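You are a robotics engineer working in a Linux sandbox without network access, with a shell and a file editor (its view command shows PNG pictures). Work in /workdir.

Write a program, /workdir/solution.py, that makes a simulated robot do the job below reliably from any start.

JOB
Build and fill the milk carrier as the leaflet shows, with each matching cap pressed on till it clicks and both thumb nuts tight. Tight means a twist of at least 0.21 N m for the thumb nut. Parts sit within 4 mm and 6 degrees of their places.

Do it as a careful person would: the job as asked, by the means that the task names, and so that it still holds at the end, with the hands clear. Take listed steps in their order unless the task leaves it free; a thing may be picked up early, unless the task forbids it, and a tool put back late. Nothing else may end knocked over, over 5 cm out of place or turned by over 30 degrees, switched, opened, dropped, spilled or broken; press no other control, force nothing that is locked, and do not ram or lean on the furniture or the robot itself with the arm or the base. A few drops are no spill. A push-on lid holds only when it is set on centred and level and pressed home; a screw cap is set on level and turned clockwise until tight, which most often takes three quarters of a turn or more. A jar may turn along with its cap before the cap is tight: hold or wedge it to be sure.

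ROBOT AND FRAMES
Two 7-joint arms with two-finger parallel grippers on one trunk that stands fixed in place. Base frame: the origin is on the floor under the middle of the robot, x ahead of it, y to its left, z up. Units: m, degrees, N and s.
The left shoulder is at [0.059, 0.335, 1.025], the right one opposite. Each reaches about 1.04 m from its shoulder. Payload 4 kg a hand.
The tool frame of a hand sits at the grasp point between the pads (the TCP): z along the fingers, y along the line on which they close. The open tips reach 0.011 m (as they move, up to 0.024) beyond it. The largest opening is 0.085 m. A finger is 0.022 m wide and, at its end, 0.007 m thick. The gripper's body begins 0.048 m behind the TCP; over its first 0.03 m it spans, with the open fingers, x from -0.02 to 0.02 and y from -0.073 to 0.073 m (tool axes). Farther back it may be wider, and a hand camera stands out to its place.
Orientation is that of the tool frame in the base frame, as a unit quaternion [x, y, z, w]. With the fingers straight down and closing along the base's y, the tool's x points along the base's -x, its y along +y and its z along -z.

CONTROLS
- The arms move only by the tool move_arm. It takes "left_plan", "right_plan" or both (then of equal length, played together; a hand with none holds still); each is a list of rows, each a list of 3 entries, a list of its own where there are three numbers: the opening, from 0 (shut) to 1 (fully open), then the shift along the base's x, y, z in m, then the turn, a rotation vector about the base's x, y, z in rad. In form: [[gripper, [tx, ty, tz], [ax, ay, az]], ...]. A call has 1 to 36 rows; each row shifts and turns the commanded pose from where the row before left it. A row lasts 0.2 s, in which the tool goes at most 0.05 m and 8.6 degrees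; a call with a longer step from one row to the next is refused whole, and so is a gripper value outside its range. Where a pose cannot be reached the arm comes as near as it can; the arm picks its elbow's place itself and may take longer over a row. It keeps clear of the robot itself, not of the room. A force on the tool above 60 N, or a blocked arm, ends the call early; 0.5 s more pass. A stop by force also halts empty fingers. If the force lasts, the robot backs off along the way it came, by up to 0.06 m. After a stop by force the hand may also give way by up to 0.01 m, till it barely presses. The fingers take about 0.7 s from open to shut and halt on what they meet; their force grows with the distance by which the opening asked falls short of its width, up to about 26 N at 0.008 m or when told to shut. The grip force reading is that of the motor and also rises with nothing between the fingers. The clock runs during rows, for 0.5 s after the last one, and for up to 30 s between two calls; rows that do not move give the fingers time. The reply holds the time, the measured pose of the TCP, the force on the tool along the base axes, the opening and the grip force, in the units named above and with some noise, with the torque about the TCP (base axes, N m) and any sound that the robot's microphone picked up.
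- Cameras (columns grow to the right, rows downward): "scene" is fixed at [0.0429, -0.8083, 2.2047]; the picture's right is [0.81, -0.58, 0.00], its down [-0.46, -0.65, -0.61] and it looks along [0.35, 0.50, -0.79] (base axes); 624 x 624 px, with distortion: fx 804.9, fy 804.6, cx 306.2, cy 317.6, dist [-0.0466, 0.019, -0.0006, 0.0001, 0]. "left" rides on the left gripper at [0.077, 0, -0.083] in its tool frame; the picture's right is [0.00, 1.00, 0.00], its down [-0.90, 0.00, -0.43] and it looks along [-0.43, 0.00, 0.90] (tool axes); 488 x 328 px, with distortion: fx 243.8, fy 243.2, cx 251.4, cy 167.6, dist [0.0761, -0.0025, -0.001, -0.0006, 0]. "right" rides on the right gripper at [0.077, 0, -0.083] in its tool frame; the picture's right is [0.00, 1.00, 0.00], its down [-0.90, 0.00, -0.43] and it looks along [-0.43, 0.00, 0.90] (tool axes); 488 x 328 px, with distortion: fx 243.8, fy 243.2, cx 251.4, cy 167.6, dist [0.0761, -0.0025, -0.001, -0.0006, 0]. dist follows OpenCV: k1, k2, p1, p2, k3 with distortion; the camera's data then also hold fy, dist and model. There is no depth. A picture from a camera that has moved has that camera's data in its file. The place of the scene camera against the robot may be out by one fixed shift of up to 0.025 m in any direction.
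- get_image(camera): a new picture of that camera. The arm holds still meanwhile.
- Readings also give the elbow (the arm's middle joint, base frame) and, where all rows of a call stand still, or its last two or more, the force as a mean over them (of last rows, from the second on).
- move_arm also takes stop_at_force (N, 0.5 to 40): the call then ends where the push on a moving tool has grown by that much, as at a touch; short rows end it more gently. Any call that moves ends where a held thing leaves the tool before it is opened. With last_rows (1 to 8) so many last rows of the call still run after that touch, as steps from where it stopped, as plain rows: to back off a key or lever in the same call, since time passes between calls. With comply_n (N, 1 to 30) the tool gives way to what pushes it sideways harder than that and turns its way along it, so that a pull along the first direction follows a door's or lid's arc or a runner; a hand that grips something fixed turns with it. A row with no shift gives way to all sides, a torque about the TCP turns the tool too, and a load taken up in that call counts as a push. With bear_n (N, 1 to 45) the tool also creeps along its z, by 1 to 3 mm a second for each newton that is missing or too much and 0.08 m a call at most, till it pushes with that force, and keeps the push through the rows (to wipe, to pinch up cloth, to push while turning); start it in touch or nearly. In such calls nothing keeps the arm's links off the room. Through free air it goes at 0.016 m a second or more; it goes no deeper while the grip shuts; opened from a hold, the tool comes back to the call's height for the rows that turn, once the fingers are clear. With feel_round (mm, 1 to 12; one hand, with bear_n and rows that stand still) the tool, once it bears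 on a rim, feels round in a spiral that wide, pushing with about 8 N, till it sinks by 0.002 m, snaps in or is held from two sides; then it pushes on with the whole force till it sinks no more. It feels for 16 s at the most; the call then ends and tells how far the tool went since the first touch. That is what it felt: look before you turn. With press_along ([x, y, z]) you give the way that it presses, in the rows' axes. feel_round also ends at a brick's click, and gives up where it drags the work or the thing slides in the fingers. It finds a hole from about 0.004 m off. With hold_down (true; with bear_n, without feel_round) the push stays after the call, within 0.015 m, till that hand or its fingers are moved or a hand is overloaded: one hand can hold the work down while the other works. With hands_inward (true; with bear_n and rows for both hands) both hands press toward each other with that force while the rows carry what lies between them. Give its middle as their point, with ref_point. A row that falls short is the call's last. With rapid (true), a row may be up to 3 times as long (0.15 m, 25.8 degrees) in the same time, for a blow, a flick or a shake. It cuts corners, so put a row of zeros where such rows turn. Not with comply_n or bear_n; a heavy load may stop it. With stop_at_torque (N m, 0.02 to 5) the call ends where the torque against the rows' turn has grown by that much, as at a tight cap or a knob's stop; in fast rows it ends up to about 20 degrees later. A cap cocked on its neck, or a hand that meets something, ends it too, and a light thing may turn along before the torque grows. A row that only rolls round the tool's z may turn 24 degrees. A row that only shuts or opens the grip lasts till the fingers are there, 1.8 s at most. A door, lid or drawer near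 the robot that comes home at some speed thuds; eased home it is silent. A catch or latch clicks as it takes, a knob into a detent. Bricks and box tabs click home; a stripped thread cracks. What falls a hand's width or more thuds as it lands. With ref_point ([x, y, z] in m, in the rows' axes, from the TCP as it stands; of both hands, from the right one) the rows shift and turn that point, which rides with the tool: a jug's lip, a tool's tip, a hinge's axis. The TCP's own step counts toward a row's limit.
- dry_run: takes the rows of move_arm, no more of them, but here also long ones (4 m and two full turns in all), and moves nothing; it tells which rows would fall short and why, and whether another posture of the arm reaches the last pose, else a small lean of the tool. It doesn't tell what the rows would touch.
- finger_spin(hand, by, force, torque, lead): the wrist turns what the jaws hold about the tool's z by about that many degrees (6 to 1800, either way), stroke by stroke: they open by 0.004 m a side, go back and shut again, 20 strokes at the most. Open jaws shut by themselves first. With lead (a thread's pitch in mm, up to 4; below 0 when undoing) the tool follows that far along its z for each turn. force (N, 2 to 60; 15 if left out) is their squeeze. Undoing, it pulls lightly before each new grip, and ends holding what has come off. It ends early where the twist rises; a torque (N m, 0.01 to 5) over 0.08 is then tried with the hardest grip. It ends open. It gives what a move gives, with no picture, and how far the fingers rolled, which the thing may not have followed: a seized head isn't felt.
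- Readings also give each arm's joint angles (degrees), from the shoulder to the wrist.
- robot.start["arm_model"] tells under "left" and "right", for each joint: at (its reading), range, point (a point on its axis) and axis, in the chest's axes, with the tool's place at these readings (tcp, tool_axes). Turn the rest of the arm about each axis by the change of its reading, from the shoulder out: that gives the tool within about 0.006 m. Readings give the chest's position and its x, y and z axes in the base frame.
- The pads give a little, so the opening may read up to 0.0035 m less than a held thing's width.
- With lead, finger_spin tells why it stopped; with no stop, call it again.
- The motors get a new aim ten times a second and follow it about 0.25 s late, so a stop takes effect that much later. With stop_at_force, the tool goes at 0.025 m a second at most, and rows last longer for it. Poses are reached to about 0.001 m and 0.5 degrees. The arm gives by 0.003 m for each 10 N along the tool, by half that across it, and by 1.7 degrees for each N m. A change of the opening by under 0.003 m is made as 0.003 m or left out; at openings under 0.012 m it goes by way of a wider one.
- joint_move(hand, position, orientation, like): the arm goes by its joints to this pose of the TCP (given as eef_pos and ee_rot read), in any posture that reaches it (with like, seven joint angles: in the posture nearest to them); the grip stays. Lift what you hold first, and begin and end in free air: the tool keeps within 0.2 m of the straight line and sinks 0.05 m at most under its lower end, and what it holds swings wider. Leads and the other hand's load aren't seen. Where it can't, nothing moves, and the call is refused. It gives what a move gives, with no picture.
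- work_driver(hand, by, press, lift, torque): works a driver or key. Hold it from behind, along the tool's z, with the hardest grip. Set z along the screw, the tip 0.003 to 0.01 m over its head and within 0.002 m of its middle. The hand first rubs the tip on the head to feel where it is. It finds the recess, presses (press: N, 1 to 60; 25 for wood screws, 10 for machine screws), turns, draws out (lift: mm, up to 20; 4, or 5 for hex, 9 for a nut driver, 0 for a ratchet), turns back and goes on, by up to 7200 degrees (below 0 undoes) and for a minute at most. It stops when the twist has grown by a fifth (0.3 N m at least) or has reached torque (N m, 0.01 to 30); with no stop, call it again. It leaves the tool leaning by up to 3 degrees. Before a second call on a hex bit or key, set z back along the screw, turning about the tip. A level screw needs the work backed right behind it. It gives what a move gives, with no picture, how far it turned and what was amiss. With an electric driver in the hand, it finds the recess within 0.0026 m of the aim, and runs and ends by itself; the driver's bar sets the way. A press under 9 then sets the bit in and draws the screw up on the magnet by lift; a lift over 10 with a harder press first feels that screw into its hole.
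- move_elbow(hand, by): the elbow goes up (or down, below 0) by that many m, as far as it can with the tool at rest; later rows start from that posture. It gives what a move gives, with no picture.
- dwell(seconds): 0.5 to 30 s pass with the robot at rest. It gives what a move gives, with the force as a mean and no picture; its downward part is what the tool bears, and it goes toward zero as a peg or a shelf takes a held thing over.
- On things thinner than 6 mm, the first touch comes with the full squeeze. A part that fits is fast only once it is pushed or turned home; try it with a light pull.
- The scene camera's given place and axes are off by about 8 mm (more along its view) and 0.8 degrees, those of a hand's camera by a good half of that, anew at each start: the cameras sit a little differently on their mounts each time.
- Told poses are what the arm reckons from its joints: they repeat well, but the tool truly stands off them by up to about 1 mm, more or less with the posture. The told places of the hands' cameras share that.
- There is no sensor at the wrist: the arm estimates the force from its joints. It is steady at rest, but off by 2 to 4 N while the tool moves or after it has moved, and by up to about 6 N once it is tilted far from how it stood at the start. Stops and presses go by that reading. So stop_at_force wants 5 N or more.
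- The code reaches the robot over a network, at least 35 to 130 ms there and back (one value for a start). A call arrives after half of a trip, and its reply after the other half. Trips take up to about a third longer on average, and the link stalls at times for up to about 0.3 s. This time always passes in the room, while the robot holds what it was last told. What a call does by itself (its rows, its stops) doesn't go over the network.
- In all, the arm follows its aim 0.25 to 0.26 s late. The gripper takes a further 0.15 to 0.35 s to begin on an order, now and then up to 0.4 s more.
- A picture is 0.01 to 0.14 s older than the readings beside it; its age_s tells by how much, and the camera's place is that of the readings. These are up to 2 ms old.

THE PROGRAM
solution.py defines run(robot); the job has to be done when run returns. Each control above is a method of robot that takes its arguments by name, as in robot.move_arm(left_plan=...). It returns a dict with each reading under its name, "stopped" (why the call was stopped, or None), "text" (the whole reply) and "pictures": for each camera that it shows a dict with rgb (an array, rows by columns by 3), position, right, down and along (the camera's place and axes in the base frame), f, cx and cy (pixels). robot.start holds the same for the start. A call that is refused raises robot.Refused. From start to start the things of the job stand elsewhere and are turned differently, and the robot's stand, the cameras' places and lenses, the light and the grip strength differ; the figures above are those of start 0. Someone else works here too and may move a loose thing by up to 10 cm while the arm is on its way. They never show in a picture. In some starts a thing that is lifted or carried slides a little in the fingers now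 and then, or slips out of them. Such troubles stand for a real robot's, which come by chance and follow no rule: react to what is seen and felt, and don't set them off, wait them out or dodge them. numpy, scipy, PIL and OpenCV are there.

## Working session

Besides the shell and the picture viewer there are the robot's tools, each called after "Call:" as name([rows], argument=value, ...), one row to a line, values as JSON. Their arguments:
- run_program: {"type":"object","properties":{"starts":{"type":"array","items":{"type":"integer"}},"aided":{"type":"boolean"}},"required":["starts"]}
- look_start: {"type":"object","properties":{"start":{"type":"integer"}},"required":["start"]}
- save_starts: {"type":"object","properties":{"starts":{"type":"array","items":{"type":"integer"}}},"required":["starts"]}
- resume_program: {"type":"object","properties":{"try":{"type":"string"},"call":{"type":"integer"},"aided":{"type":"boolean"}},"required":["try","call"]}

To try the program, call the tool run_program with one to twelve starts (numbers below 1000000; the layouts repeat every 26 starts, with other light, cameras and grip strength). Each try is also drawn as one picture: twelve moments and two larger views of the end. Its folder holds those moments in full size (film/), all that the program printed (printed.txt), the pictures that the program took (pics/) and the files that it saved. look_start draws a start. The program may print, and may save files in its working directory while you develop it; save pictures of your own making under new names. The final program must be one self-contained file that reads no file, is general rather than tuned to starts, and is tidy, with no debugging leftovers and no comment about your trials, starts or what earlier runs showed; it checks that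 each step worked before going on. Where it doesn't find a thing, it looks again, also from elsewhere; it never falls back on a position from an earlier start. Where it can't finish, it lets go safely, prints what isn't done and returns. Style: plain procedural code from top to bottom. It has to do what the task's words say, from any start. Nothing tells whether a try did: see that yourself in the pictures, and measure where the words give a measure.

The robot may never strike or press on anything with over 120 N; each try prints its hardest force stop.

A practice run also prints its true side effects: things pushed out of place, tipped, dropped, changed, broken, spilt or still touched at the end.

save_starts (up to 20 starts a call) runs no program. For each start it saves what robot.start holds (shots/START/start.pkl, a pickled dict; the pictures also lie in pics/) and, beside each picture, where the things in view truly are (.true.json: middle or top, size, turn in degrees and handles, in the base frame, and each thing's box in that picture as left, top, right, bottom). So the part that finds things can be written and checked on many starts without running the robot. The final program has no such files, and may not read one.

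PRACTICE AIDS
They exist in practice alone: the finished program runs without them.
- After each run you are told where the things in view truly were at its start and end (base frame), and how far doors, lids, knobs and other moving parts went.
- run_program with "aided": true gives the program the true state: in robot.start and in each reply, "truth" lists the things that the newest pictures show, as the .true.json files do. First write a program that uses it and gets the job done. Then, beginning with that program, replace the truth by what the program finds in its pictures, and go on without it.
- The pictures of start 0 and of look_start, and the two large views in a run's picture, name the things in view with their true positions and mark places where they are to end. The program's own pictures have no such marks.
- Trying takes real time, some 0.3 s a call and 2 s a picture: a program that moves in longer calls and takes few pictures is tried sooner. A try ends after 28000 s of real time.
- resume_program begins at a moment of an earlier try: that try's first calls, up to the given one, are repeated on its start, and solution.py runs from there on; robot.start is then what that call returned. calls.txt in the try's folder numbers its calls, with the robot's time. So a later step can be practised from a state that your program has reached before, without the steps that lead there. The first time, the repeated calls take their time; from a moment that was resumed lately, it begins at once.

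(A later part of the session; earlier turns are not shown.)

```bash
cd /workdir; cat src/b_models.py
```

```text
# ---------------------------------------------------------------- the things

# Each colour is a range of log(red / green), log(green / blue) and log brightness, against the table's grey.
COLOURS = {"grey": (-0.07, 0.07, -0.09, 0.09, -1.0, 0.55), "white": (-0.13, 0.12, -0.2, 0.15, 0.08, 9),
           "wood": (0.1, 0.36, 0.2, 0.5, -0.9, 9), "brown": (0.18, 0.45, 0.05, 0.3, -1.2, 0.3),
           "red": (0.42, 9, -0.15, 0.42, -1.6, 9), "green": (-9, -0.2, 0.12, 9, -1.2, 9),
           "olive": (-0.3, -0.03, 0.1, 0.5, -1.3, 0.5), "blue": (-9, -0.22, -9, -0.1, -1.2, 9),
           "yellow": (-0.1, 0.42, 0.55, 9, -0.6, 9), "cream": (-0.15, 0.3, 0.25, 9, 0.35, 9),
           "dark": (-9, 9, -9, 9, -9, -0.35)}


def colours(*names):
    return sum(2 ** list(COLOURS).index(name) for name in names)


def circle(radius, x=0.0, y=0.0, count=24):
    angles = np.arange(count) * 2 * np.pi / count
    return np.column_stack([x + radius * np.cos(angles), y + radius * np.sin(angles)])


def oblong(half_x, half_y, x=0.0, y=0.0, corner=0.0):
    cut = [(half_x, half_y - corner), (half_x - corner, half_y)] if corner else [(half_x, half_y)]
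    half = np.array(cut + [(-a, b) for a, b in cut[::-1]])
    return np.vstack([half, -half]) + [x, y]


def prism(outline, low, high, upright=False, ends=(0, 1), sides=True, spacing=0.004, shortest=0.0):
    """Points on the edges of a prism over a counter-clockwise outline; an upright one lies in the x-z plane.

    Each row holds the point, the edge's direction, the normals of its two faces and their widths.
    """
    outline = np.column_stack([outline, np.zeros(len(outline))])
    steps = np.roll(outline, -1, 0) - outline
    lengths, up = np.linalg.norm(steps, axis=1), np.array([0, 0, 1.0])
    normals = np.cross(unit(steps), up)
    lines = []
    for i, start in enumerate(outline):
        if lengths[i] > shortest:
            lines += [(start + up * (low, high)[end], steps[i], up * (2 * end - 1), normals[i],
                       np.ptp(outline @ normals[i]), high - low) for end in ends]
        if sides:
            lines.append((start + up * low, up * (high - low), normals[i - 1], normals[i], lengths[i - 1], lengths[i]))
    rows = []
    for start, step, first, second, *widths in lines:
        count = max(1, int(np.linalg.norm(step) / spacing))
        rows += [[*(start + step * (k + 0.5) / count), *unit(step), *first, *second, *widths] for k in range(count)]
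    rows = np.array(rows)
    if upright:
        rows[:, :12] = (rows[:, :12].reshape(-1, 4, 3)[:, :, [0, 2, 1]] * [1, -1, 1]).reshape(-1, 12)
    return rows


def ring(radius, height, count=12):
    return prism(circle(radius, count=count), height - 0.005, height, ends=(1,), sides=False)


def probes(*groups):
    """Points with the colours expected there, from (colours, points in plan, height).

    Colours below zero are ones that must not be there. Each group counts alike. The first point is the key one.
    On round things, x points to the camera.
    """
    return np.array([[x, y, z, tint, 1 / len(plan) / len(groups)] for tint, plan, z in groups for x, y in plan])


def kind(boxes, edges, samples=None, height=TABLE, symmetry=0):
    """`symmetry` is the turn after which the thing looks the same, 0 for round things."""
    edges = np.vstack(edges)
    return {"boxes": np.array(boxes), "edges": edges, "probes": samples, "height": height, "symmetry": symmetry,
            "radius": np.linalg.norm(edges[:, :2], axis=1).max()}


def board(length, thickness, height):
    return kind([box(-length / 2, length / 2, -thickness / 2, thickness / 2, 0, height)],
                [prism(oblong(length / 2, thickness / 2), 0, height, spacing=0.003)], symmetry=np.pi)


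def end_board():
    half = [(0.083, 0), (0.083, 0.077), (0.0245, 0.164), (0.009, 0.164), (0.009, 0.158)]
    boxes = [box(-0.083, 0.083, -0.005, 0.005, 0, 0.077), box(-0.0245, 0.0245, -0.005, 0.005, 0.077, 0.158)]
    edges = [prism(half + [(-x, z) for x, z in half[::-1]], -0.005, 0.005, True, spacing=0.003)]
    for s in (-1, 1):
        boxes += [beam([s * 0.0623, 0, 0.063], [s * 0.0038, 0, 0.15], [0, 0.005, 0, 0.025]),
                  box(s * 0.009, s * 0.0245, -0.005, 0.005, 0.158, 0.164), box(s * 0.0285, s * 0.0515, -0.005, 0.005, -0.014, 0),
                  box(s * 0.0065, s * 0.0643, 0.005, 0.011, 0, 0.07), box(s * 0.0737, s * 0.083, 0.005, 0.011, 0, 0.07)]
        edges += [prism(oblong(0.0264, 0.003, s * 0.0354, 0.008), 0, 0.07, ends=(1,), sides=False, shortest=0.01)]
    return kind(boxes, edges, symmetry=2 * np.pi)


def disc(radius, height, tint, hole=0.0):
    edges = [prism(circle(radius), 0, height)] + ([prism(circle(hole, count=8)[::-1], 0, height, ends=(1,), sides=False)] if hole else [])
    return kind(cylinder(radius, 0, height), edges,
                probes((tint, circle(0.65 * radius, count=8), height), (GREY, circle(radius + 0.016, count=12), 0.007)))


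GREY, WHITE, WOOD, BLUE, PAINT = colours("grey"), colours("white"), colours("wood"), colours("blue"), colours("red", "green")
MORTISES = [(x, y) for x in (-0.04, 0.04) for y in (-0.091, 0.091)]
ROD, ROD_TOP = 0.108, 0.193
SHEET = frame(tilt=(0, 30 * DEG))
KINDS = {
    "floor": kind([box(-0.088, 0.088, -0.124, 0.124, -0.016, 0)]
                  + [box(-0.003, 0.003, y - 0.003, y + 0.003, 0, ROD_TOP) for y in (-ROD, ROD)],
                  [prism(oblong(0.088, 0.124, corner=0.01), -0.016, 0, ends=(1,), sides=False, shortest=0.02, spacing=0.005)]
                  + [prism(oblong(0.0125, 0.0056, *at)[::-1], -0.016, 0, ends=(1,), sides=False) for at in MORTISES],
                  probes((WOOD, np.vstack([[0, 0], oblong(0.078, 0.114, corner=0.05), oblong(0.078, 0.114)]), 0),
                         (-WOOD, oblong(0.1, 0.136, corner=0.05), -0.008), (colours("dark"), MORTISES, 0)),
                  TABLE + 0.016, np.pi),
    "rack": kind([box(-0.1, 0.1, -0.089, 0.182, 0, 0.02)],
                 [prism(oblong(0.1, 0.1355, y=0.0465), 0, 0.02, ends=(1,), sides=False, spacing=0.006)],
                 probes((colours("wood", "brown"), [(0, 0)] + [(x, y) for x in (-0.02, 0.02) for y in (0.11, 0.158)], 0.06),
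                        (colours("olive"), [(x, y) for x in (0, -0.07, 0.07) for y in (0.036, 0.07)], 0.07),
                        (WOOD, [(x, y) for x in (-0.092, 0.092) for y in (-0.08, -0.04, 0.02, 0.06)], 0.02),
                        (GREY, [(x, y) for x in (-0.118, 0.118) for y in (-0.07, 0, 0.06)] + [(-0.06, -0.1), (0.06, -0.1)], 0.01)),
                 symmetry=2 * np.pi),
    "table": kind([box(-0.4, 0.8, 0, 0.2, 0, 1.0), box(0, 0.8, -1.2, 0, -0.05, 0)],
                  [prism([(0, 0), (0, -0.8), (0.001, -0.001), (0.5, 0)], -0.001, 0, ends=(1,), sides=False, spacing=0.012)],
                  probes((GREY, [(0.025, -0.025), (0.15, -0.025), (0.3, -0.025), (0.45, -0.025)], 0),
                         (GREY, [(0.015, -0.1 * k) for k in range(1, 9)], 0),
                         (-GREY, [(0.1 * k, 0.012) for k in range(5)], 0),
                         (-GREY, [(-0.015, -0.1 * k) for k in range(1, 9)], 0)), symmetry=2 * np.pi),
    "leaflet": kind([SHEET @ box(0, 0.004, -0.21, 0.21, 0, 0.3)],
                    [prism([(0, 0.21), (0, -0.21), (0.001, -0.21), (0.001, 0.21)], 0, 0.001, ends=(1,), sides=False, shortest=0.1, spacing=0.008)],
                    probes((WHITE, [(0.007, 0.05 * k) for k in (0, -4, -3, -2, -1, 1, 2, 3, 4)], 0.012),
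                           (GREY, [(-0.012, 0.05 * k) for k in range(-4, 5)], 0),
                           (WHITE, [(0.03, -0.203), (0.03, 0.203)], 0.052), (GREY, [(0.02, -0.225), (0.02, 0.225)], 0.035)),
                    symmetry=2 * np.pi),
    "end board": end_board(),
    "long divider": board(0.171, 0.012, 0.06),
    "side board": board(0.171, 0.008, 0.07),
    "short divider": board(0.128, 0.006, 0.06),
    "block": kind([box(-0.027, 0.027, -0.013, 0.013, 0, 0.104)],
                  [prism(oblong(0.0267, 0.0126, corner=0.003), 0.001, 0.099, shortest=0.01), ring(0.0085, 0.104)],
                  probes((BLUE, np.vstack([[0, 0], oblong(0.02, 0.007)]), 0.04), (BLUE, oblong(0.02, 0.007), 0.099), (WHITE, [(0, 0)], 0.104),
                         (-BLUE, oblong(0.036, 0.022, corner=0.015), 0.11)), symmetry=np.pi),
    "bottle": kind(cylinder(0.027, 0, 0.1) + cylinder(0.022, 0.1, 0.116) + cylinder(0.0165, 0.116, 0.14),
                   [ring(0.0166, 0.1396, 36), prism(circle(0.0271), 0.043, 0.084, spacing=0.006), prism(circle(0.0268), 0.001, 0.04, ends=(0,), sides=False)],
                   probes((PAINT, [(0.026, 0), (0.023, -0.013), (0.023, 0.013)], 0.052), (PAINT, [(0.026, 0), (0.017, -0.019), (0.017, 0.019)], 0.075),
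                          (-PAINT, [(0.027, 0)], 0.015), (-PAINT, [(0.025, 0), (0, -0.034), (0, 0.034)], 0.1),
                          (WHITE | GREY, circle(0.012, count=6), 0.14), (WHITE, circle(0.012, count=6), 0.14))),
    "cap": disc(0.02, 0.015, PAINT),
    "nut": disc(0.014, 0.016, colours("yellow", "cream"), 0.0035),
    "bar": kind([box(-0.12, 0.12, -0.0085, 0.0085, 0, 0.016)],
                [prism(oblong(0.12, 0.0085), 0, 0.016)]
                + [prism(circle(0.004, x, count=8)[::-1], 0, 0.016, ends=(1,), sides=False) for x in (-ROD, ROD)],
                probes((colours("brown"), [(0.023 * k, 0) for k in (0, -5, -4, -3, -2, -1, 1, 2, 3, 4, 5)], 0.014),
                       (GREY, [(x, y) for x in (-0.09, 0, 0.09) for y in (-0.022, 0.022)], 0.008),
                       (GREY, [(-0.132, 0), (0.132, 0)], 0.008)), symmetry=np.pi),
}
# The boards in the rack: name, kind and the place of each one's foot.
RACK = [("short divider 1", "short divider", -0.068, 0.005), ("short divider 2", "short divider", -0.036, 0.005),
        ("long divider", "long divider", 0.0, 0.005), ("side board 1", "side board", 0.036, 0.005),
        ("side board 2", "side board", 0.07, 0.005), ("end board 1", "end board", 0.11, 0.02), ("end board 2", "end board", 0.158, 0.02)]
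LOOSE = {"block": 2, "bottle": 4, "bar": 1, "cap": 4, "nut": 2}


def add_thing(name, of_kind, where):
    THINGS[name] = {"kind": of_kind, "at": where, "seated": False}


def members(name):
    """The floor carries the parts that are seated on it."""
    return [name] + [part for part, thing in THINGS.items() if name == "floor" and thing["seated"]]


def set_frame(name, where):
    shift = where @ np.linalg.inv(THINGS[name]["at"])
    for part in members(name):
        THINGS[part]["at"] = shift @ THINGS[part]["at"]


def model_of(name):
    return KINDS[THINGS[name]["kind"]]


def boxes_of(names):
    return np.concatenate([np.zeros((0, 4, 4))] + [THINGS[name]["at"] @ model_of(name)["boxes"] for name in names])
```

```bash
cd /workdir; cat src/c_vision.py
```

```text
# ---------------------------------------------------------------- seeing

def make_view(camera, picture):
    view = {"camera": camera, "image": picture["rgb"].astype(np.float32), "told": np.eye(4), "hand": np.zeros((0, 4, 4)),
            "lens": (picture["f"], picture["fy"], picture["cx"], picture["cy"], *picture["dist"])}
    view["told"][:3] = np.column_stack([picture[key] for key in ("right", "down", "along", "position")])
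    if camera in SIDES:
        view["tool"] = tool(camera)
        view["tool"][:3, :3] = view["told"][:3, :3] @ CAMERA_AXES.T
        view["told"][:3, 3] = placed(view["tool"], CAMERA_AT)
        view["hand"] = view["tool"] @ hand_boxes(float(np.clip(reading(camera, "opening"), 0, WIDEST)))[6:]
    return view


def snap(camera):
    view = make_view(camera, STATE["robot"].get_image(camera=camera)["pictures"][camera])
    if camera in SIDES and HANDS[camera]["holds"]:
        THINGS[HANDS[camera]["holds"]]["at"] = view["tool"] @ HANDS[camera]["grip"]
    return view


def moved(where, twist):
    """The frame shifted and turned in its own axes."""
    step = np.eye(4)
    step[:3, :3], step[:3, 3] = cv2.Rodrigues(np.array(twist[3:], float))[0], twist[:3]
    return where @ step


def eye_of(view):
    return moved(view["told"], HANDS[view["camera"]]["mount"]) if view["camera"] in SIDES else view["told"]


def project(view, points, eye=None):
    """The pixels of points, and whether they lie in the picture."""
    eye = eye_of(view) if eye is None else eye
    local = (points - eye[:3, 3]) @ eye[:3, :3]
    fx, fy, cx, cy, k1, k2, p1, p2, k3 = view["lens"]
    x, y = local[..., 0] / np.maximum(local[..., 2], 0.005), local[..., 1] / np.maximum(local[..., 2], 0.005)
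    r = np.minimum(x * x + y * y, 3.0)
    scale = 1 + r * (k1 + r * (k2 + r * k3))
    u = fx * (x * scale + 2 * p1 * x * y + p2 * (r + 2 * x * x)) + cx
    v = fy * (y * scale + 2 * p2 * x * y + p1 * (r + 2 * y * y)) + cy
    rows, columns = view["image"].shape[:2]
    return np.stack([u, v], -1), (local[..., 2] > 0.02) & (u > 3) & (u < columns - 4) & (v > 3) & (v < rows - 4)


def tints(view):
    logs = np.log(cv2.GaussianBlur(view["image"], (0, 0), 0.8) + 4)
    return np.dstack([logs[..., 0] - logs[..., 1], logs[..., 1] - logs[..., 2], logs[..., 1]])


def table_grey(views):
    """The most common nearly neutral tint of middling brightness."""
    samples = np.vstack([tints(view)[::3, ::3].reshape(-1, 3) for view in views])
    samples = samples[(np.abs(samples - [0.02, 0.06, 4.65]) < [0.16, 0.16, 0.55]).all(1)]
    grey = np.median(samples, axis=0)
    for width in (0.08, 0.05, 0.04):
        grey = np.median(samples[(np.abs(samples - grey)[:, :2] < width).all(1)], axis=0)
    return grey


def colour_map(view):
    """For each pixel, one bit for each colour that it may have."""
    if "colours" not in view:
        tint = tints(view) - STATE.get(view["camera"] + " grey", table_grey([view]))
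        view["colours"] = sum(2 ** bit * (cv2.inRange(tint, np.array(span[::2], float), np.array(span[1::2], float)) > 0)
                              for bit, span in enumerate(COLOURS.values()))
    return view["colours"]


def cover_map(view, names):
    """For each pixel, the height of the tallest known thing or finger that it shows."""
    cover = np.zeros(view["image"].shape[:2], np.float32)
    boxes = np.concatenate([boxes_of(names), view["hand"]])
    corners = (boxes[:, None, :3] @ np.array(list(itertools.product((-1, 1), (-1, 1), (-1, 1), (1,))))[..., None])[..., 0]
    pixels, tops = np.clip(project(view, corners)[0], -2000, 2000), corners[..., 2].max(1)
    for i in np.argsort(tops):
        cv2.fillConvexPoly(cover, cv2.convexHull(pixels[i].round().astype(np.int32)), float(tops[i]))
    return cv2.dilate(cover, np.ones((5, 5), np.uint8))


def movables(but=()):
    return [name for name in THINGS if name not in ("table", "leaflet", *but)]


def probe(views, covers, samples, spots, is_round):
    """For a thing at each of the spots (x, y, z, yaw): in how many views each sample has its colour, and in how many it shows."""
    wanted = samples[:, 3].round().astype(int)
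    hits, shown = np.zeros((2, len(spots), len(samples)))
    for view, cover in zip(views, covers):
        away = view["told"][:2, 3] - spots[:, :2]
        turn = np.exp(1j * (np.arctan2(away[:, 1:], away[:, :1]) if is_round else spots[:, 3:])) * (samples[:, 0] + 1j * samples[:, 1])
        points = spots[:, None, :3] + np.stack([turn.real, turn.imag, 0 * turn.real + samples[:, 2]], -1)
        pixels, inside = project(view, points)
        u, v = np.where(inside[..., None], pixels + 0.5, 0).astype(int).transpose(2, 0, 1)
        inside &= cover[v, u] < points[..., 2] + 0.001
        hits += inside & ((colour_map(view)[v, u] & np.abs(wanted) > 0) == (wanted > 0))
        shown += inside
    return hits, shown


def candidates(of_kind, views, middle, radius, step=0.005, yaws=None):
    """Frames within the radius at which the colours fit this kind of thing, best first, with their scores."""
    model, covers = KINDS[of_kind], [cover_map(view, movables()) for view in views]
    samples, is_round = model["probes"], not model["symmetry"]
    if yaws is None:
        yaws = np.arange(0, model["symmetry"] or 0.1, min(1.5 * step / model["radius"], 20 * DEG))
    grid = np.mgrid[-radius:radius:step, -radius:radius:step].reshape(2, -1).T
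    grid = grid[np.linalg.norm(grid, axis=1) < radius] + middle[:2]
    grid = np.column_stack([grid, np.full(len(grid), model["height"]), np.full(len(grid), yaws[len(yaws) // 2])])
    hits, shown = probe(views, covers, samples[:1], grid, is_round)
    grid = grid[(hits[:, 0] > 0.3 * shown[:, 0]) | (of_kind == "table")]
    spots, scores = [], []
    for yaw in yaws:
        spots.append(np.column_stack([grid[:, :3], np.full(len(grid), yaw)]))
        hits, shown = probe(views, covers, samples, spots[-1], is_round)
        scores.append(((hits + 0.1) / (shown + 0.2)) @ samples[:, 4])
    spots, scores = np.vstack(spots), np.concatenate(scores)
    while len(spots) and scores.max() > 0.55:
        best = np.argmax(scores)
        yield frame(*spots[best]), scores[best]
        keep = np.linalg.norm((spots - spots[best])[:, :2], axis=1) > 0.025
        spots, scores = spots[keep], scores[keep]


def trace(view, name, span):
    """The points on a thing's edges that the view shows, their pixels and normals, and the contrast along each normal."""
    edges, where, eye = model_of(name)["edges"], THINGS[name]["at"], eye_of(view)
    points = placed(where, edges[:, :3])
    along, first, second = (edges[:, 3:12].reshape(-1, 3, 3) @ where[:3, :3].T).transpose(1, 0, 2)
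    sight = eye[:3, 3] - points
    distance = np.linalg.norm(sight, axis=1)
    widths = np.column_stack([(first * sight).sum(1), (second * sight).sum(1)]) * edges[:, 12:] * view["lens"][0] / distance[:, None] ** 2
    outline = widths[:, 0] * widths[:, 1] < 0
    crease = (widths.min(1) > 2) & ((first * second).sum(1) < 0.87)
    pixels, inside = project(view, points)
    tangent = project(view, points + 0.001 * along)[0] - pixels
    keep = np.flatnonzero(inside & (outline | crease) & (np.linalg.norm(tangent, axis=1) > 0.3e-3 * view["lens"][0] / distance))
    if len(keep):
        keep = keep[~hidden(eye[:3, 3], points[keep], np.concatenate([boxes_of(movables([name])), view["hand"]]))]
    if len(keep):
        keep = keep[~hidden(eye[:3, 3], points[keep], boxes_of([name]), 0.006)]
    if not len(keep):
        return None
    pixels, tangent = pixels[keep], unit(tangent[keep])
    normal = tangent[:, ::-1] * [-1, 1]
    half = int(4 * (np.clip(1.5 * span * view["lens"][0] / distance[keep].min(), 0, 45) + 4))
    line = pixels[:, None] + normal[:, None] * (np.arange(-half - 3, half + 4) / 4)[:, None]
    profile = sum(cv2.remap(view["image"], *(line + k * tangent[:, None]).astype(np.float32).transpose(2, 0, 1), cv2.INTER_CUBIC,
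                            borderMode=cv2.BORDER_REPLICATE) for k in (-1, 0, 1)) / 3
    contrast = np.linalg.norm(profile[:, 6:] - profile[:, :-6], axis=2)
    level = cv2.blur(profile.mean(2), (25, 1))[:, 3:-3]
    return {"view": view, "points": edges[keep, :3], "pixels": pixels, "normal": normal, "contrast": contrast / (level + 30)}


def trace_all(views, name, span):
    """The traces of a thing and of the boards that it carries, with their points in its own frame."""
    traces = []
    for view, part in itertools.product(views, members(name)):
        seen = trace(view, part, span) if part == name or THINGS[part]["kind"] not in LOOSE else None
        if seen:
            traces.append(dict(seen, points=placed(np.linalg.inv(THINGS[name]["at"]) @ THINGS[part]["at"], seen["points"])))
    return traces


def shifts(seen, where, eye=None):
    """How far along their normals the traced points lie, in pixels, with the thing at another frame."""
    return ((project(seen["view"], placed(where, seen["points"]), eye)[0] - seen["pixels"]) * seen["normal"]).sum(1)


def peaks(seen, near, width):
    """The place of the best edge within `width` pixels of `near` on each normal, and its weight."""
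    contrast = seen["contrast"]
    half, rows = contrast.shape[1] // 2, np.arange(len(contrast))
    away = (np.arange(-half + 1, half) / 4 - near[:, None]) / width
    top = (contrast[:, 1:-1] >= contrast[:, 2:]) & (contrast[:, 1:-1] > contrast[:, :-2]) & (np.abs(away) < 1)
    merit = top * contrast[:, 1:-1] * (1 - 0.7 * away ** 2)
    index = np.argmax(merit, axis=1) + 1
    before, peak, after = contrast[rows, index - 1], contrast[rows, index], contrast[rows, index + 1]
    place = (index - half + 0.5 * (before - after) / np.minimum(before - 2 * peak + after, -1e-9)) / 4
    weight = (merit.max(1) > 0) * np.clip((peak - 0.04) / 0.15, 0, 1)
    return np.where(weight > 0, place, near), weight


def on_table(name):
    """The ways in which a thing can move on the table, each scaled to move its edges by about one unit."""
    model = model_of(name)
    return np.diag([1, 1, 0, 0, 0, 1 / model["radius"]])[[0, 1, 5] if model["symmetry"] else [0, 1]]


def align(name, views, span, ways=None, stiffness=None):
    """Move a thing's model onto its edges in the views, by up to `span` in each of the ways.

    Returns the share of its edge points that lie on edges and the uncertainty of each way.
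    """
    ways = on_table(name) if ways is None else ways
    stiffness = np.full(len(ways), 0.3 / span) if stiffness is None else stiffness
    start, total = THINGS[name]["at"], np.zeros(len(ways))
    for coarse in (True, False):
        traces = trace_all(views, name, span if coarse else 0.001)
        if not traces:
            return 0.0, np.full(len(ways), span)
        slopes = [np.column_stack([shifts(seen, moved(start, (total + 1e-4 * way) @ ways)) for way in np.eye(len(ways))]) / 1e-4 for seen in traces]
        slope, step = np.vstack(slopes), np.zeros(len(ways))
        if coarse:
            count = min(len(ways), 3)
            steps = int(np.clip(span * np.percentile(np.abs(slope[:, :count]).max(1), 80), 2, 11))
            grid = np.array(list(itertools.product(np.linspace(-span, span, 2 * steps + 1), repeat=count)), np.float32)
            merit = np.zeros(len(grid))
            for seen, part in zip(traces, slopes):
                few = slice(None, None, 1 + len(slope) // 500)
                contrast = np.tanh(seen["contrast"][few] / 0.25)
                index = np.clip(4 * grid @ part[few, :count].T.astype(np.float32) + contrast.shape[1] / 2, 0, contrast.shape[1] - 1)
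                merit += contrast[np.arange(len(contrast)), index.astype(int)].sum(1)
            step[:count] = grid[np.argmax(merit * (1 - 0.03 * (grid ** 2).sum(1) / span ** 2))]
        for width in (2.5, 2.0) if coarse else (1.5, 1.5):
            place, weight = np.hstack([peaks(seen, part @ step, width) for seen, part in zip(traces, slopes)])
            for _ in range(4):
                trust = weight / (1 + ((place - slope @ step) / (0.3 * width)) ** 2)
                normal = slope.T @ (slope * trust[:, None]) + np.diag(stiffness ** 2)
                step = np.linalg.solve(normal, slope.T @ (trust * place) - stiffness ** 2 * total)
        total = total + step
        set_frame(name, moved(start, total @ ways))
    share = np.mean((weight > 0.3) * (np.abs(place - slope @ step) < 0.8)) * min(1, len(place) / 12)
    return share, 0.5 * np.sqrt(np.diag(np.linalg.inv(normal)))


def search(of_kind, count, views, middle, radius, span=0.006, least=1.15, **grid):
    """The frames of up to `count` new things of a kind within the radius, whose colours and edges both fit."""
    tried = []
    for where, score in itertools.islice(candidates(of_kind, views, middle, radius, **grid), 2 * count + 4):
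        add_thing("trial", of_kind, where)
        share = align("trial", views, span)[0]
        tried.append((score + share, THINGS.pop("trial")["at"]))
    taken, found = boxes_of(movables() if of_kind in LOOSE else []), []
    for merit, where in sorted(tried, key=lambda trial: -trial[0]):
        boxes = where @ KINDS[of_kind]["boxes"]
        if merit > least and len(found) < count and gaps(boxes[None], taken)[0] > -0.006:
            found.append(where)
            taken = np.concatenate([taken, boxes])
    return found


def paint_of(name, views):
    """Whether a bottle's label or a cap is red or green; None if the views don't show it."""
    spot = np.array([[*THINGS[name]["at"][:3, 3], 0]])
    samples = model_of(name)["probes"]
    samples = samples[samples[:, 3] == PAINT]
    covers = [cover_map(view, movables([name])) for view in views]
    red, green = (probe(views, covers, samples * [1, 1, 1, colours(paint) / PAINT, 1], spot, True)[0].sum() for paint in ("red", "green"))
    return "red" if red > 2 * green + 1 else "green" if green > 2 * red + 1 else None


def calibrate(views, names):
    """Fit the mounts of the hands' cameras, and the named things, to the edges in all the views."""
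    sides = [side for side in SIDES if any(view["camera"] == side for view in views)]
    for span in (0.016, 0.002, 0.001):
        found = []
        for view, name in itertools.product(views, names):
            before = THINGS[name]["at"]
            if span > 0.002 and align(name, [view], span)[0] < 0.4:
                seen = None
            else:
                seen = trace(view, name, 0.001)
            THINGS[name]["at"] = before
            if seen:
                found.append((name, seen, *peaks(seen, np.zeros(len(seen["points"])), 1.5)))

        def frames(values):
            return {name: moved(THINGS[name]["at"], part @ on_table(name)) for name, part in zip(names, values[12:].reshape(-1, 3))}

        def misfit(values):
            at, mount = frames(values), dict(zip(SIDES, values[:12].reshape(2, 6)))
            return np.concatenate([(shifts(seen, at[name], moved(seen["view"]["told"], mount[seen["view"]["camera"]])) - place) * weight
                                   for name, seen, place, weight in found] + [values[:12] * np.tile([100] * 3 + [50] * 3, 2), values[12:] * 10])

        values = np.concatenate([HANDS[side]["mount"] for side in SIDES] + [np.zeros(3 * len(names))])
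        values = least_squares(misfit, values, loss="soft_l1", f_scale=0.3, x_scale=1e-3, max_nfev=25).x
        for name, where in frames(values).items():
            THINGS[name]["at"] = where
        for side in sides:
            HANDS[side]["mount"] = values[:12].reshape(2, 6)[SIDES.index(side)]
```

```bash
cd /workdir; cat src/d_plan.py src/e_look.py
```

```text
# ---------------------------------------------------------------- planning

# For each kind: its width between the pads, the room left on each side of it, the height of the finger tips on it,
# the places along it and the leans at which it may be held, and how far it is lifted straight up.
LEANS = np.arange(-40, 46, 5)
GRIPS = {"end board": (0.01, 0.005, 0.134, (-0.034, -0.029, 0.029, 0.034), np.arange(-30, 31, 3), 0.024),
         "long divider": (0.012, 0.004, 0.041, (-0.045, -0.036, -0.004, 0, 0.004, 0.036, 0.045), LEANS, 0.022),
         "side board": (0.008, 0.004, 0.05, np.arange(-0.04, 0.041, 0.01), LEANS, 0.022),
         "short divider": (0.006, 0.003, 0.041, (-0.03, -0.024, 0.024, 0.03), LEANS, 0.022),
         "block": (0.026, 0.006, 0.077, (0,), LEANS, 0.012),
         "bottle": (0.033, 0.007, 0.123, (0,), LEANS, 0.012),
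         "cap": (0.04, 0.007, 0.003, (0,), LEANS, 0.012),
         "nut": (0.028, 0.007, 0.003, (0,), LEANS, 0.012),
         "floor": (0.006, 0.01, ROD_TOP - 0.022, (0,), LEANS, 0.0),
         "bar": (0.017, 0.004, 0.003, np.arange(-0.06, 0.061, 0.02), LEANS, 0.012)}
SLANTS = {"bar": (-24, -18, -12, 0, 12, 18, 24)}
CRUISE, HOVER = TABLE + 0.16, 0.04


def other(side):
    return SIDES[side == "left"]


def boxes_but(*names):
    return boxes_of([name for name in THINGS if name not in names])


def obstacles(side):
    """The boxes of the things that a hand doesn't hold, and of the other hand."""
    idle = HANDS[other(side)]
    return np.concatenate([boxes_but(HANDS[side]["holds"]), frame_of(idle["aim"]) @ hand_boxes(idle["opening"])])


def outline_of(side):
    """The boxes of a hand and of what it holds, in its tool frame."""
    hand = HANDS[side]
    if not hand["holds"]:
        return hand_boxes(hand["opening"])
    return np.concatenate([hand_boxes(GRIPS[THINGS[hand["holds"]]["kind"]][0]), hand["grip"] @ model_of(hand["holds"])["boxes"]])


def room(poses, outline, fixed, far=0.03):
    poses = np.atleast_2d(poses)
    return np.concatenate([[]] + [gaps(frames_of(poses[first:first + 200])[:, None] @ outline, fixed, far) for first in range(0, len(poses), 200)])


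def lowest(poses, outline):
    boxes = frames_of(poses)[:, None] @ outline
    return (boxes[..., 2, 3] - np.abs(boxes[..., 2, :3]).sum(-1)).min(1)


def within_reach(side, pose):
    """The pose, leaned and shifted sideways as little as it takes to bring it well within reach."""
    steps = np.diag([0.01, 0.01, 0, 0, 2 * DEG, 2 * DEG])
    for _ in range(60):
        trials = pose + np.vstack([np.zeros(6), steps, -steps])
        best = np.argmax(np.minimum(limits(side, trials) - 0.012, 0).sum(0))
        if best == 0:
            break
        pose = trials[best]
    return pose


def strain(side, path, outline, fixed):
    """By how much a path leaves the arm's reach or comes nearer to things than its ends make it."""
    poses = np.vstack([path[0], between(path, 0.012, 4 * DEG)])
    free, inside = room(poses, outline, fixed, 0.02), reach(side, poses)
    gone = np.concatenate([[0], np.cumsum(np.linalg.norm(np.diff(poses, axis=0) * [1, 1, 1, 0.05, 0.05, 0.05], axis=1))])
    needed = np.minimum(np.minimum(free[0] + 0.04 * gone, free[-1] + 0.04 * (gone[-1] - gone)), 0.02) - 0.002
    return np.maximum(needed - free, 0) + np.maximum(min(inside[0], inside[-1], 0) - 0.001 - inside, 0)


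def route(side, goal):
    """Poses that lead a hand to the goal: up above the loose things, across and down again."""
    start, outline, fixed = HANDS[side]["aim"], outline_of(side), obstacles(side)
    corners = np.array([start, (start + goal) / 2, goal])
    if np.linalg.norm((goal - start)[:2]) < 0.04 or lowest(corners, outline).min() > CRUISE:
        if not strain(side, [start, goal], outline, fixed).any():
            return [goal]
    best, least = None, np.inf
    for height in CRUISE + np.array([0, 0.045, 0.075, 0.11, 0.15]):
        via = corners
        for _ in range(2):
            via = np.array([within_reach(side, pose + UP * max(0, height - low)) for pose, low in zip(via, lowest(via, outline))])
        cost = strain(side, [start, *via, goal], outline, fixed).sum()
        if cost < least:
            best, least = via, cost
        if cost == 0:
            break
    dice = np.random.default_rng(1)
    for _ in range(400):
        if least == 0:
            break
        via = best + dice.normal(size=(3, 6)) * [0.02, 0.02, 0.02, 0.15, 0.06, 0.06] * dice.choice([0, 0, 0.3, 1, 2.5], (3, 1))
        cost = strain(side, [start, *via, goal], outline, fixed).sum() + np.maximum(CRUISE - 0.005 - lowest(via[1], outline)[0], 0)
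        if cost < least:
            best, least = via, cost
    if strain(side, [start, *best, goal], outline, fixed).max() > 0.004:
        raise Trouble("no clear way for the " + side + " hand")
    return [*best, goal]


def grips_of(of_kind, leans=None, slants=(0,)):
    """Tool frames in the thing's own frame, and how awkward each is. A slant is a lean across the pads."""
    width, spare, height, places, all_leans, _ = GRIPS[of_kind]
    flips = (0, np.pi) if KINDS[of_kind]["symmetry"] > np.pi else (0,)
    frames, costs = [], []
    for flip, place, lean, slant in itertools.product(flips, places, (all_leans if leans is None else np.array(leans)) * DEG, np.array(slants) * DEG):
        tips = height + (0.011 if height < 0.01 else 0.004) * abs(np.sin(lean)) + (width / 2 + spare + 0.007) * abs(np.sin(slant))
        frames.append(frame(place, 0, tips, flip, (slant, 0)) @ frame(tilt=(0, -lean)) @ np.diag([1.0, -1, -1, 1]) @ frame(z=-tip_of(width)))
        costs.append(0.006 * abs(lean - 5 * DEG) + 0.04 * abs(place) + 0.02 * abs(slant))
    return np.array(frames), np.array(costs)


def turns_of(of_kind):
    """The turns about the upright after which a thing looks the same."""
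    step = KINDS[of_kind]["symmetry"] or 15 * DEG
    return np.array([frame(yaw=yaw) for yaw in np.arange(0, 2 * np.pi - 0.01, step)])


def backed(where, distance):
    """Tool frames drawn back along their fingers."""
    return where @ frame(z=-distance)


def rate(side, of_kind, paths, release, fixed):
    """How well a hand can follow each path of tool frames with the thing, and open and draw back at its frame number `release`."""
    width, spare = GRIPS[of_kind][:2]
    shape = paths.shape[:-3]
    paths = paths.reshape(-1, *paths.shape[-3:])
    frames = np.concatenate([paths, paths[:, [release]], backed(paths[:, [release]], 0.02), backed(paths[:, [release]], HOVER)], 1)
    poses = poses_of(side, frames).reshape(len(paths), -1, 6)
    inside = reach(side, poses.reshape(-1, 6)).reshape(len(paths), -1).min(1) - (np.ptp(poses[..., 3], axis=1) > np.pi)
    merit, good = np.full(len(paths), -np.inf), np.flatnonzero(inside > 0)
    if len(good):
        free = np.minimum(room(poses[good, :-3].reshape(-1, 6), hand_boxes(width), fixed, 0.01).reshape(len(good), -1).min(1),
                          room(poses[good, -3:].reshape(-1, 6), hand_boxes(width + 2 * spare), fixed, 0.01).reshape(len(good), -1).min(1))
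        roll = np.abs(poses[good, 0, 3] - azimuth(side, poses[good, 0]))
        merit[good] = np.where(free > 0.0015, np.minimum(free, 0.007) + 0.25 * np.minimum(inside[good], 0.02) - 0.0006 * roll, -np.inf)
    return merit.reshape(shape)


def plan(of_kind, where, ways, fixed, leans=None, slants=(0,)):
    """The best hand and grip to take a thing and lead it along one of the ways (lists of its frames); None if there is none."""
    (grips, costs), same = grips_of(of_kind, leans, slants), turns_of(of_kind)
    starts = np.array([where, frame(z=GRIPS[of_kind][5]) @ where]) @ same[:, None]
    ways = np.concatenate([np.array(way) @ same[:, None] for way in ways])
    best = None
    for side in STATE["sides"]:
        taking = rate(side, of_kind, starts @ grips[:, None, None], 0, fixed)
        useful = np.flatnonzero(np.isfinite(taking.max(1)))
        if len(useful):
            giving = rate(side, of_kind, ways @ grips[useful, None, None], -1, fixed)
            merit = taking[useful].max(1) + giving.max(1) - costs[useful]
            i = np.argmax(merit)
            if merit[i] > (best["merit"] if best else -np.inf):
                turn = same[np.argmax(taking[useful[i]])]
                best = {"merit": merit[i], "side": side, "grip": turn @ grips[useful[i]],
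                        "way": ways[np.argmax(giving[i])] @ np.linalg.inv(turn)}
    return best


def plan_seating(of_kind, where, seats, floor, fixed):
    """A plan that brings a part to one of the seats. A nut needs an upright hand, to be turned."""
    ways = [floor @ np.array(way) for seat in seats for way in ways_to(of_kind, seat)]
    return plan(of_kind, where, ways, fixed, (0,) if of_kind == "nut" else None)


def ways_to(of_kind, seat):
    """The ways by which a part goes to its seat, as frames on the carrier's floor."""
    if of_kind == "end board":
        return [[seat @ frame(0, 0.02, 0.045), seat @ frame(z=0.019), seat]]
    if of_kind in ("long divider", "side board"):
        inward = frame(-0.45 * seat[0, 3], 0, 0.08)
        return [[inward @ seat @ frame(yaw=yaw), seat @ frame(z=0.074), seat] for yaw in (-28 * DEG, 28 * DEG)]
    return [[seat @ frame(z={"cap": 0.022, "bar": 0.042, "nut": 0.012}.get(of_kind, 0.077)), seat]]


BOTTLE_SEATS = [(x, y, "red" if x * y > 0 else "green") for x in (0.0355, -0.0355) for y in (0.0505, -0.0505)]
SEATS = {"end board": [frame(0, -0.091), frame(0, 0.091, yaw=np.pi)],
         "long divider": [frame(yaw=90 * DEG)],
         "side board": [frame(x, yaw=90 * DEG) for x in (0.069, -0.069)],
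         "short divider": [frame(0, y) for y in (-0.018, 0.018)],
         "block": [frame(x) for x in (0.0355, -0.0355)],
         "bottle": [frame(x, y) for x, y, _ in BOTTLE_SEATS],
         "cap": [frame(x, y, 0.128) for x, y, _ in BOTTLE_SEATS],
         "bar": [frame(z=0.158, yaw=90 * DEG)],
         "nut": [frame(0, y, ROD_TOP - 0.004) for y in (-ROD, ROD)]}


# ---------------------------------------------------------------- going places and looking

def is_held(side, name):
    return -0.005 < reading(side, "opening") - GRIPS[THINGS[name]["kind"]][0] < 0.008 and reading(side, "opening") > 0.002


def check_held(side):
    name = HANDS[side]["holds"]
    if name and not is_held(side, name):
        HANDS[side]["holds"] = None
        raise Dropped(name)


def go(side, goal, opening=None):
    """Travel to a pose through free air."""
    if opening is not None:
        HANDS[side]["opening"] = opening
    for _ in range(3):
        path = [pose for pose in route(side, goal) for _ in range(2)]
        stopped = move(side, *path, step=0.03 if HANDS[side]["holds"] else 0.045)
        check_held(side)
        if not stopped:
            return
        move(side, within_reach(side, HANDS[side]["aim"] + 0.02 * UP), step=0.01)
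    raise Trouble(f"the {side} arm was held up: {stopped}")


def parking(side):
    heading = azimuth(side, HANDS[side]["home"])
    return np.array([*(HANDS[side]["shoulder"][:2] + 0.38 * np.array([np.cos(heading), np.sin(heading)])), 1.1, heading, 0, -15 * DEG])


def park(side):
    if np.abs(HANDS[side]["aim"] - parking(side)).max() > 0.02:
        go(side, parking(side))


def travel(side, goal, opening=None):
    park(other(side))
    go(side, goal, opening)


def viewpoint(side, target, distance, heading, roll, lean, needed):
    """The pose nearest to the wanted one from which a hand's camera looks at the target, and how far off it is."""
    options = np.array(list(itertools.product(np.arange(0, 0.2, 0.025), np.array([0, -30, 30, -60, 60]) * DEG,
                                              np.array([0, -45, 45, -90, 90]) * DEG, np.arange(-30, 41, 5) * DEG)))
    frames = np.tile(np.eye(4), (len(options), 1, 1))
    frames[:, :3, :3] = Rotation.from_euler("ZYZ", [heading, -lean, roll] + options[:, [1, 3, 2]] * [1, -1, 1]).as_matrix() @ DOWN
    eyes = target - (distance + options[:, :1]) * (frames[:, :3, :3] @ CAMERA_AXES[:, 2])
    frames[:, :3, 3] = eyes - frames[:, :3, :3] @ CAMERA_AT
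    poses, costs = poses_of(side, frames), np.abs(options) @ [6, 1, 1, 1.5]
    outline, fixed = outline_of(side), boxes_but(HANDS[side]["holds"])
    good = (reach(side, poses) > 0.004) & (lowest(poses, outline) > STATE["ceiling"])
    for i in sorted(np.flatnonzero(good), key=costs.__getitem__)[:300]:
        if room(poses[i], outline, fixed)[0] > 0.025 and not (needed and hidden(eyes[i], target[None], boxes_of(needed), 0.004)[0]):
            return poses[i], costs[i]
    return None, np.inf


def watch(target, distance, heading=None, roll=0.0, lean=26 * DEG, sides=None, past=()):
    """A list with a view of the target, past the named things, from the hand that does it best; empty if none can."""
    options = []
    for side in sides or STATE["sides"]:
        pose, cost = viewpoint(side, target, distance, azimuth(side, target) if heading is None else heading, roll, lean, list(past))
        options.append((cost + np.linalg.norm(target - HANDS[side]["shoulder"]), side, pose))
    _, side, pose = min(options, key=lambda option: option[0])
    if pose is None:
        return []
    travel(side, pose, None if HANDS[side]["holds"] else 0.0)
    return [snap(side)]


def by_distance(point, sides=SIDES):
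    return sorted(sides, key=lambda side: np.linalg.norm(point[:3] - HANDS[side]["shoulder"]))


def learn_grey(views):
    for side in {view["camera"] for view in views}:
        STATE[side + " grey"] = table_grey([view for view in views if view["camera"] == side])
    for view in views:
        view.pop("colours", None)


def find_floor():
    """Look where the scene camera is aimed, and then around there, for the carrier's floor."""
    scene = STATE["robot"].start["pictures"]["scene"]
    position, along = np.array(scene["position"]), np.array(scene["along"])
    middle = position + along * (TABLE - position[2]) / along[2]
    ahead, views = frame(*middle, np.arctan2(middle[1], middle[0])), []
    for offset in ((0, 0), (-0.05, -0.15), (-0.05, 0.15), (0.1, 0), (0, -0.3)):
        target = placed(ahead, [*offset, 0])
        views += watch(target, 0.45, sides=by_distance(target)[:1])
        found = search("floor", 1, views[-2:], target, 0.4, span=0.012, least=1.2, step=0.01)
        if found:
            flip = abs(wrapped(yaw_of(found[0]) - yaw_of(ahead))) > np.pi / 2
            add_thing("floor", "floor", found[0] @ frame(yaw=np.pi * flip))
            return views
    raise Trouble("the carrier's floor was not found")


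def find_fixed(of_kind, views, middle, radius, **options):
    """Find a large thing, with more views of where it should be if these don't show it."""
    for distance, roll in ((0.45, 0), (0.5, 40 * DEG), (0.5, -40 * DEG), (None, None)):
        found = search(of_kind, 1, views, middle, radius, span=0.012, least=0.85, **options)
        if found:
            return add_thing(of_kind, of_kind, found[0])
        views += watch(middle, distance, roll=roll) if distance else []
    raise Trouble(f"the {of_kind} was not found")


def find_loose(views):
    """Add the loose things that are still missing and that the views show. Returns whether all are known."""
    middle = placed(THINGS["table"]["at"], [0.25, -0.55, 0])
    for of_kind, count in LOOSE.items():
        missing = [name for name in (f"{of_kind} {k + 1}" for k in range(count)) if name not in THINGS]
        for name, where in zip(missing, search(of_kind, len(missing), views, middle, 0.62, least=1.35) if missing else []):
            add_thing(name, of_kind, where)
            if of_kind in ("bottle", "cap"):
                THINGS[name]["paint"] = paint_of(name, views)
                if not THINGS[name]["paint"]:
                    del THINGS[name]
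    return sum(thing["kind"] in LOOSE for thing in THINGS.values()) == sum(LOOSE.values())


def survey():
    """Find everything on the table, and learn how the hands' cameras sit."""
    STATE.update(ceiling=TABLE + 0.25, sides=SIDES)
    for side in SIDES:
        move(side, np.array([*HANDS[side]["aim"][:2], 1.1, *HANDS[side]["aim"][3:]]), parking(side), opening=0.0)
    views = find_floor()
    middle = THINGS["floor"]["at"][:3, 3]
    STATE["sides"] = [side for side in SIDES if np.linalg.norm(middle - HANDS[side]["shoulder"]) < 0.92] or by_distance(middle)[:1]
    for side, (roll, lean) in itertools.product(STATE["sides"], ((-80, 15), (0, 26), (80, 15))):
        views += watch(middle, 0.36, roll=roll * DEG, lean=lean * DEG, sides=[side])
    views = [view for view in views if view["camera"] in STATE["sides"]]
    learn_grey(views)
    calibrate(views, ["floor"])
    find_fixed("rack", views, middle, 0.45, step=0.008)
    for name, of_kind, y, z in RACK:
        add_thing(name, of_kind, THINGS["rack"]["at"] @ frame(0, y, z))
    away = THINGS["rack"]["at"][:3, 3] - middle
    ahead = frame(*middle[:2], TABLE, np.arctan2(-away[0], away[1]))
    for y in (0.12, 0.36):
        views += watch(placed(ahead, [-0.1, y, 0]), 0.45, yaw_of(ahead))
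    find_fixed("table", views, placed(ahead, [-0.22, 0.58, 0]), 0.25, step=0.012, yaws=yaw_of(ahead) + np.arange(-24, 25, 1.5) * DEG)
    table = THINGS["table"]["at"]
    for x, y, lean in ((0.14, -0.12, 26), (0.3, -0.15, 35), (0.3, -0.5, 35), (0.1, -0.6, 26), (0.3, -0.85, 35), (0.1, -0.9, 26)):
        views += watch(placed(table, [x, y, 0]), 0.45, yaw_of(table), lean=lean * DEG)
    learn_grey(views)
    find_fixed("leaflet", views, placed(ahead, [0.22, 0, 0]), 0.25, step=0.008, yaws=yaw_of(table) + np.arange(-30, 31, 2) * DEG)
    for name, *_ in RACK[::-1]:
        align(name, views, 0.003)
    STATE.update(ceiling=CRUISE, survey=views)
    for roll in (50 * DEG, -50 * DEG, None):
        if find_loose(views):
            return
        for x, y in itertools.product((0.12, 0.35), (-0.12, -0.4, -0.7, -0.95)) if roll else ():
            views += watch(placed(table, [x, y, 0]), 0.4, roll=roll)
    raise Trouble("some of the parts were not found")


def colour_fit(name, views):
    """How well the colours at a loose thing's place fit it; None where too little of that place is in view."""
    model, where = model_of(name), THINGS[name]["at"]
    hits, shown = probe(views, [cover_map(view, movables([name])) for view in views], model["probes"],
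                        np.array([[*where[:3, 3], yaw_of(where)]]), not model["symmetry"])
    weights = (shown[0] > 0) * model["probes"][:, 4]
    return (hits[0] / np.maximum(shown[0], 1)) @ weights / weights.sum() if weights.sum() > 0.75 else None


def find_again(name, views):
    """Look for a loose thing that isn't where it was: near there first, then farther off."""
    thing = THINGS.pop(name)
    middle, views = np.array([*thing["at"][:2, 3], TABLE]), list(views)
    for roll, radius in ((0, 0.15), (60, 0.15), (-60, 0.3), (0, 0.6)):
        views += watch(middle, 0.25 + 0.4 * radius, roll=roll * DEG)
        for where in search(thing["kind"], 2, views, middle, radius, least=1.35):
            THINGS[name] = dict(thing, at=where)
            if "paint" not in thing or paint_of(name, views) == thing["paint"]:
                return
            del THINGS[name]
    raise Trouble(f"the {thing['kind']} was not found again")


def loose_things():
    held = [hand["holds"] for hand in HANDS.values()]
    return [name for name, thing in THINGS.items() if thing["kind"] in LOOSE and not thing["seated"] and name not in held]


def refresh(views):
    """Find the loose things again that the views show to have left their places. Returns whether there were any."""
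    gone = [name for name in loose_things() if (colour_fit(name, views) or 1) < 0.5]
    for name in gone:
        find_again(name, views)
    return bool(gone)


def locate(name, views):
    """Take a thing's exact place from the views. Returns whether they show it there."""
    before = THINGS[name]["at"]
    for span in (0.003, 0.012):
        if align(name, views, span)[0] > 0.5:
            return True
        set_frame(name, before)
    return False
```

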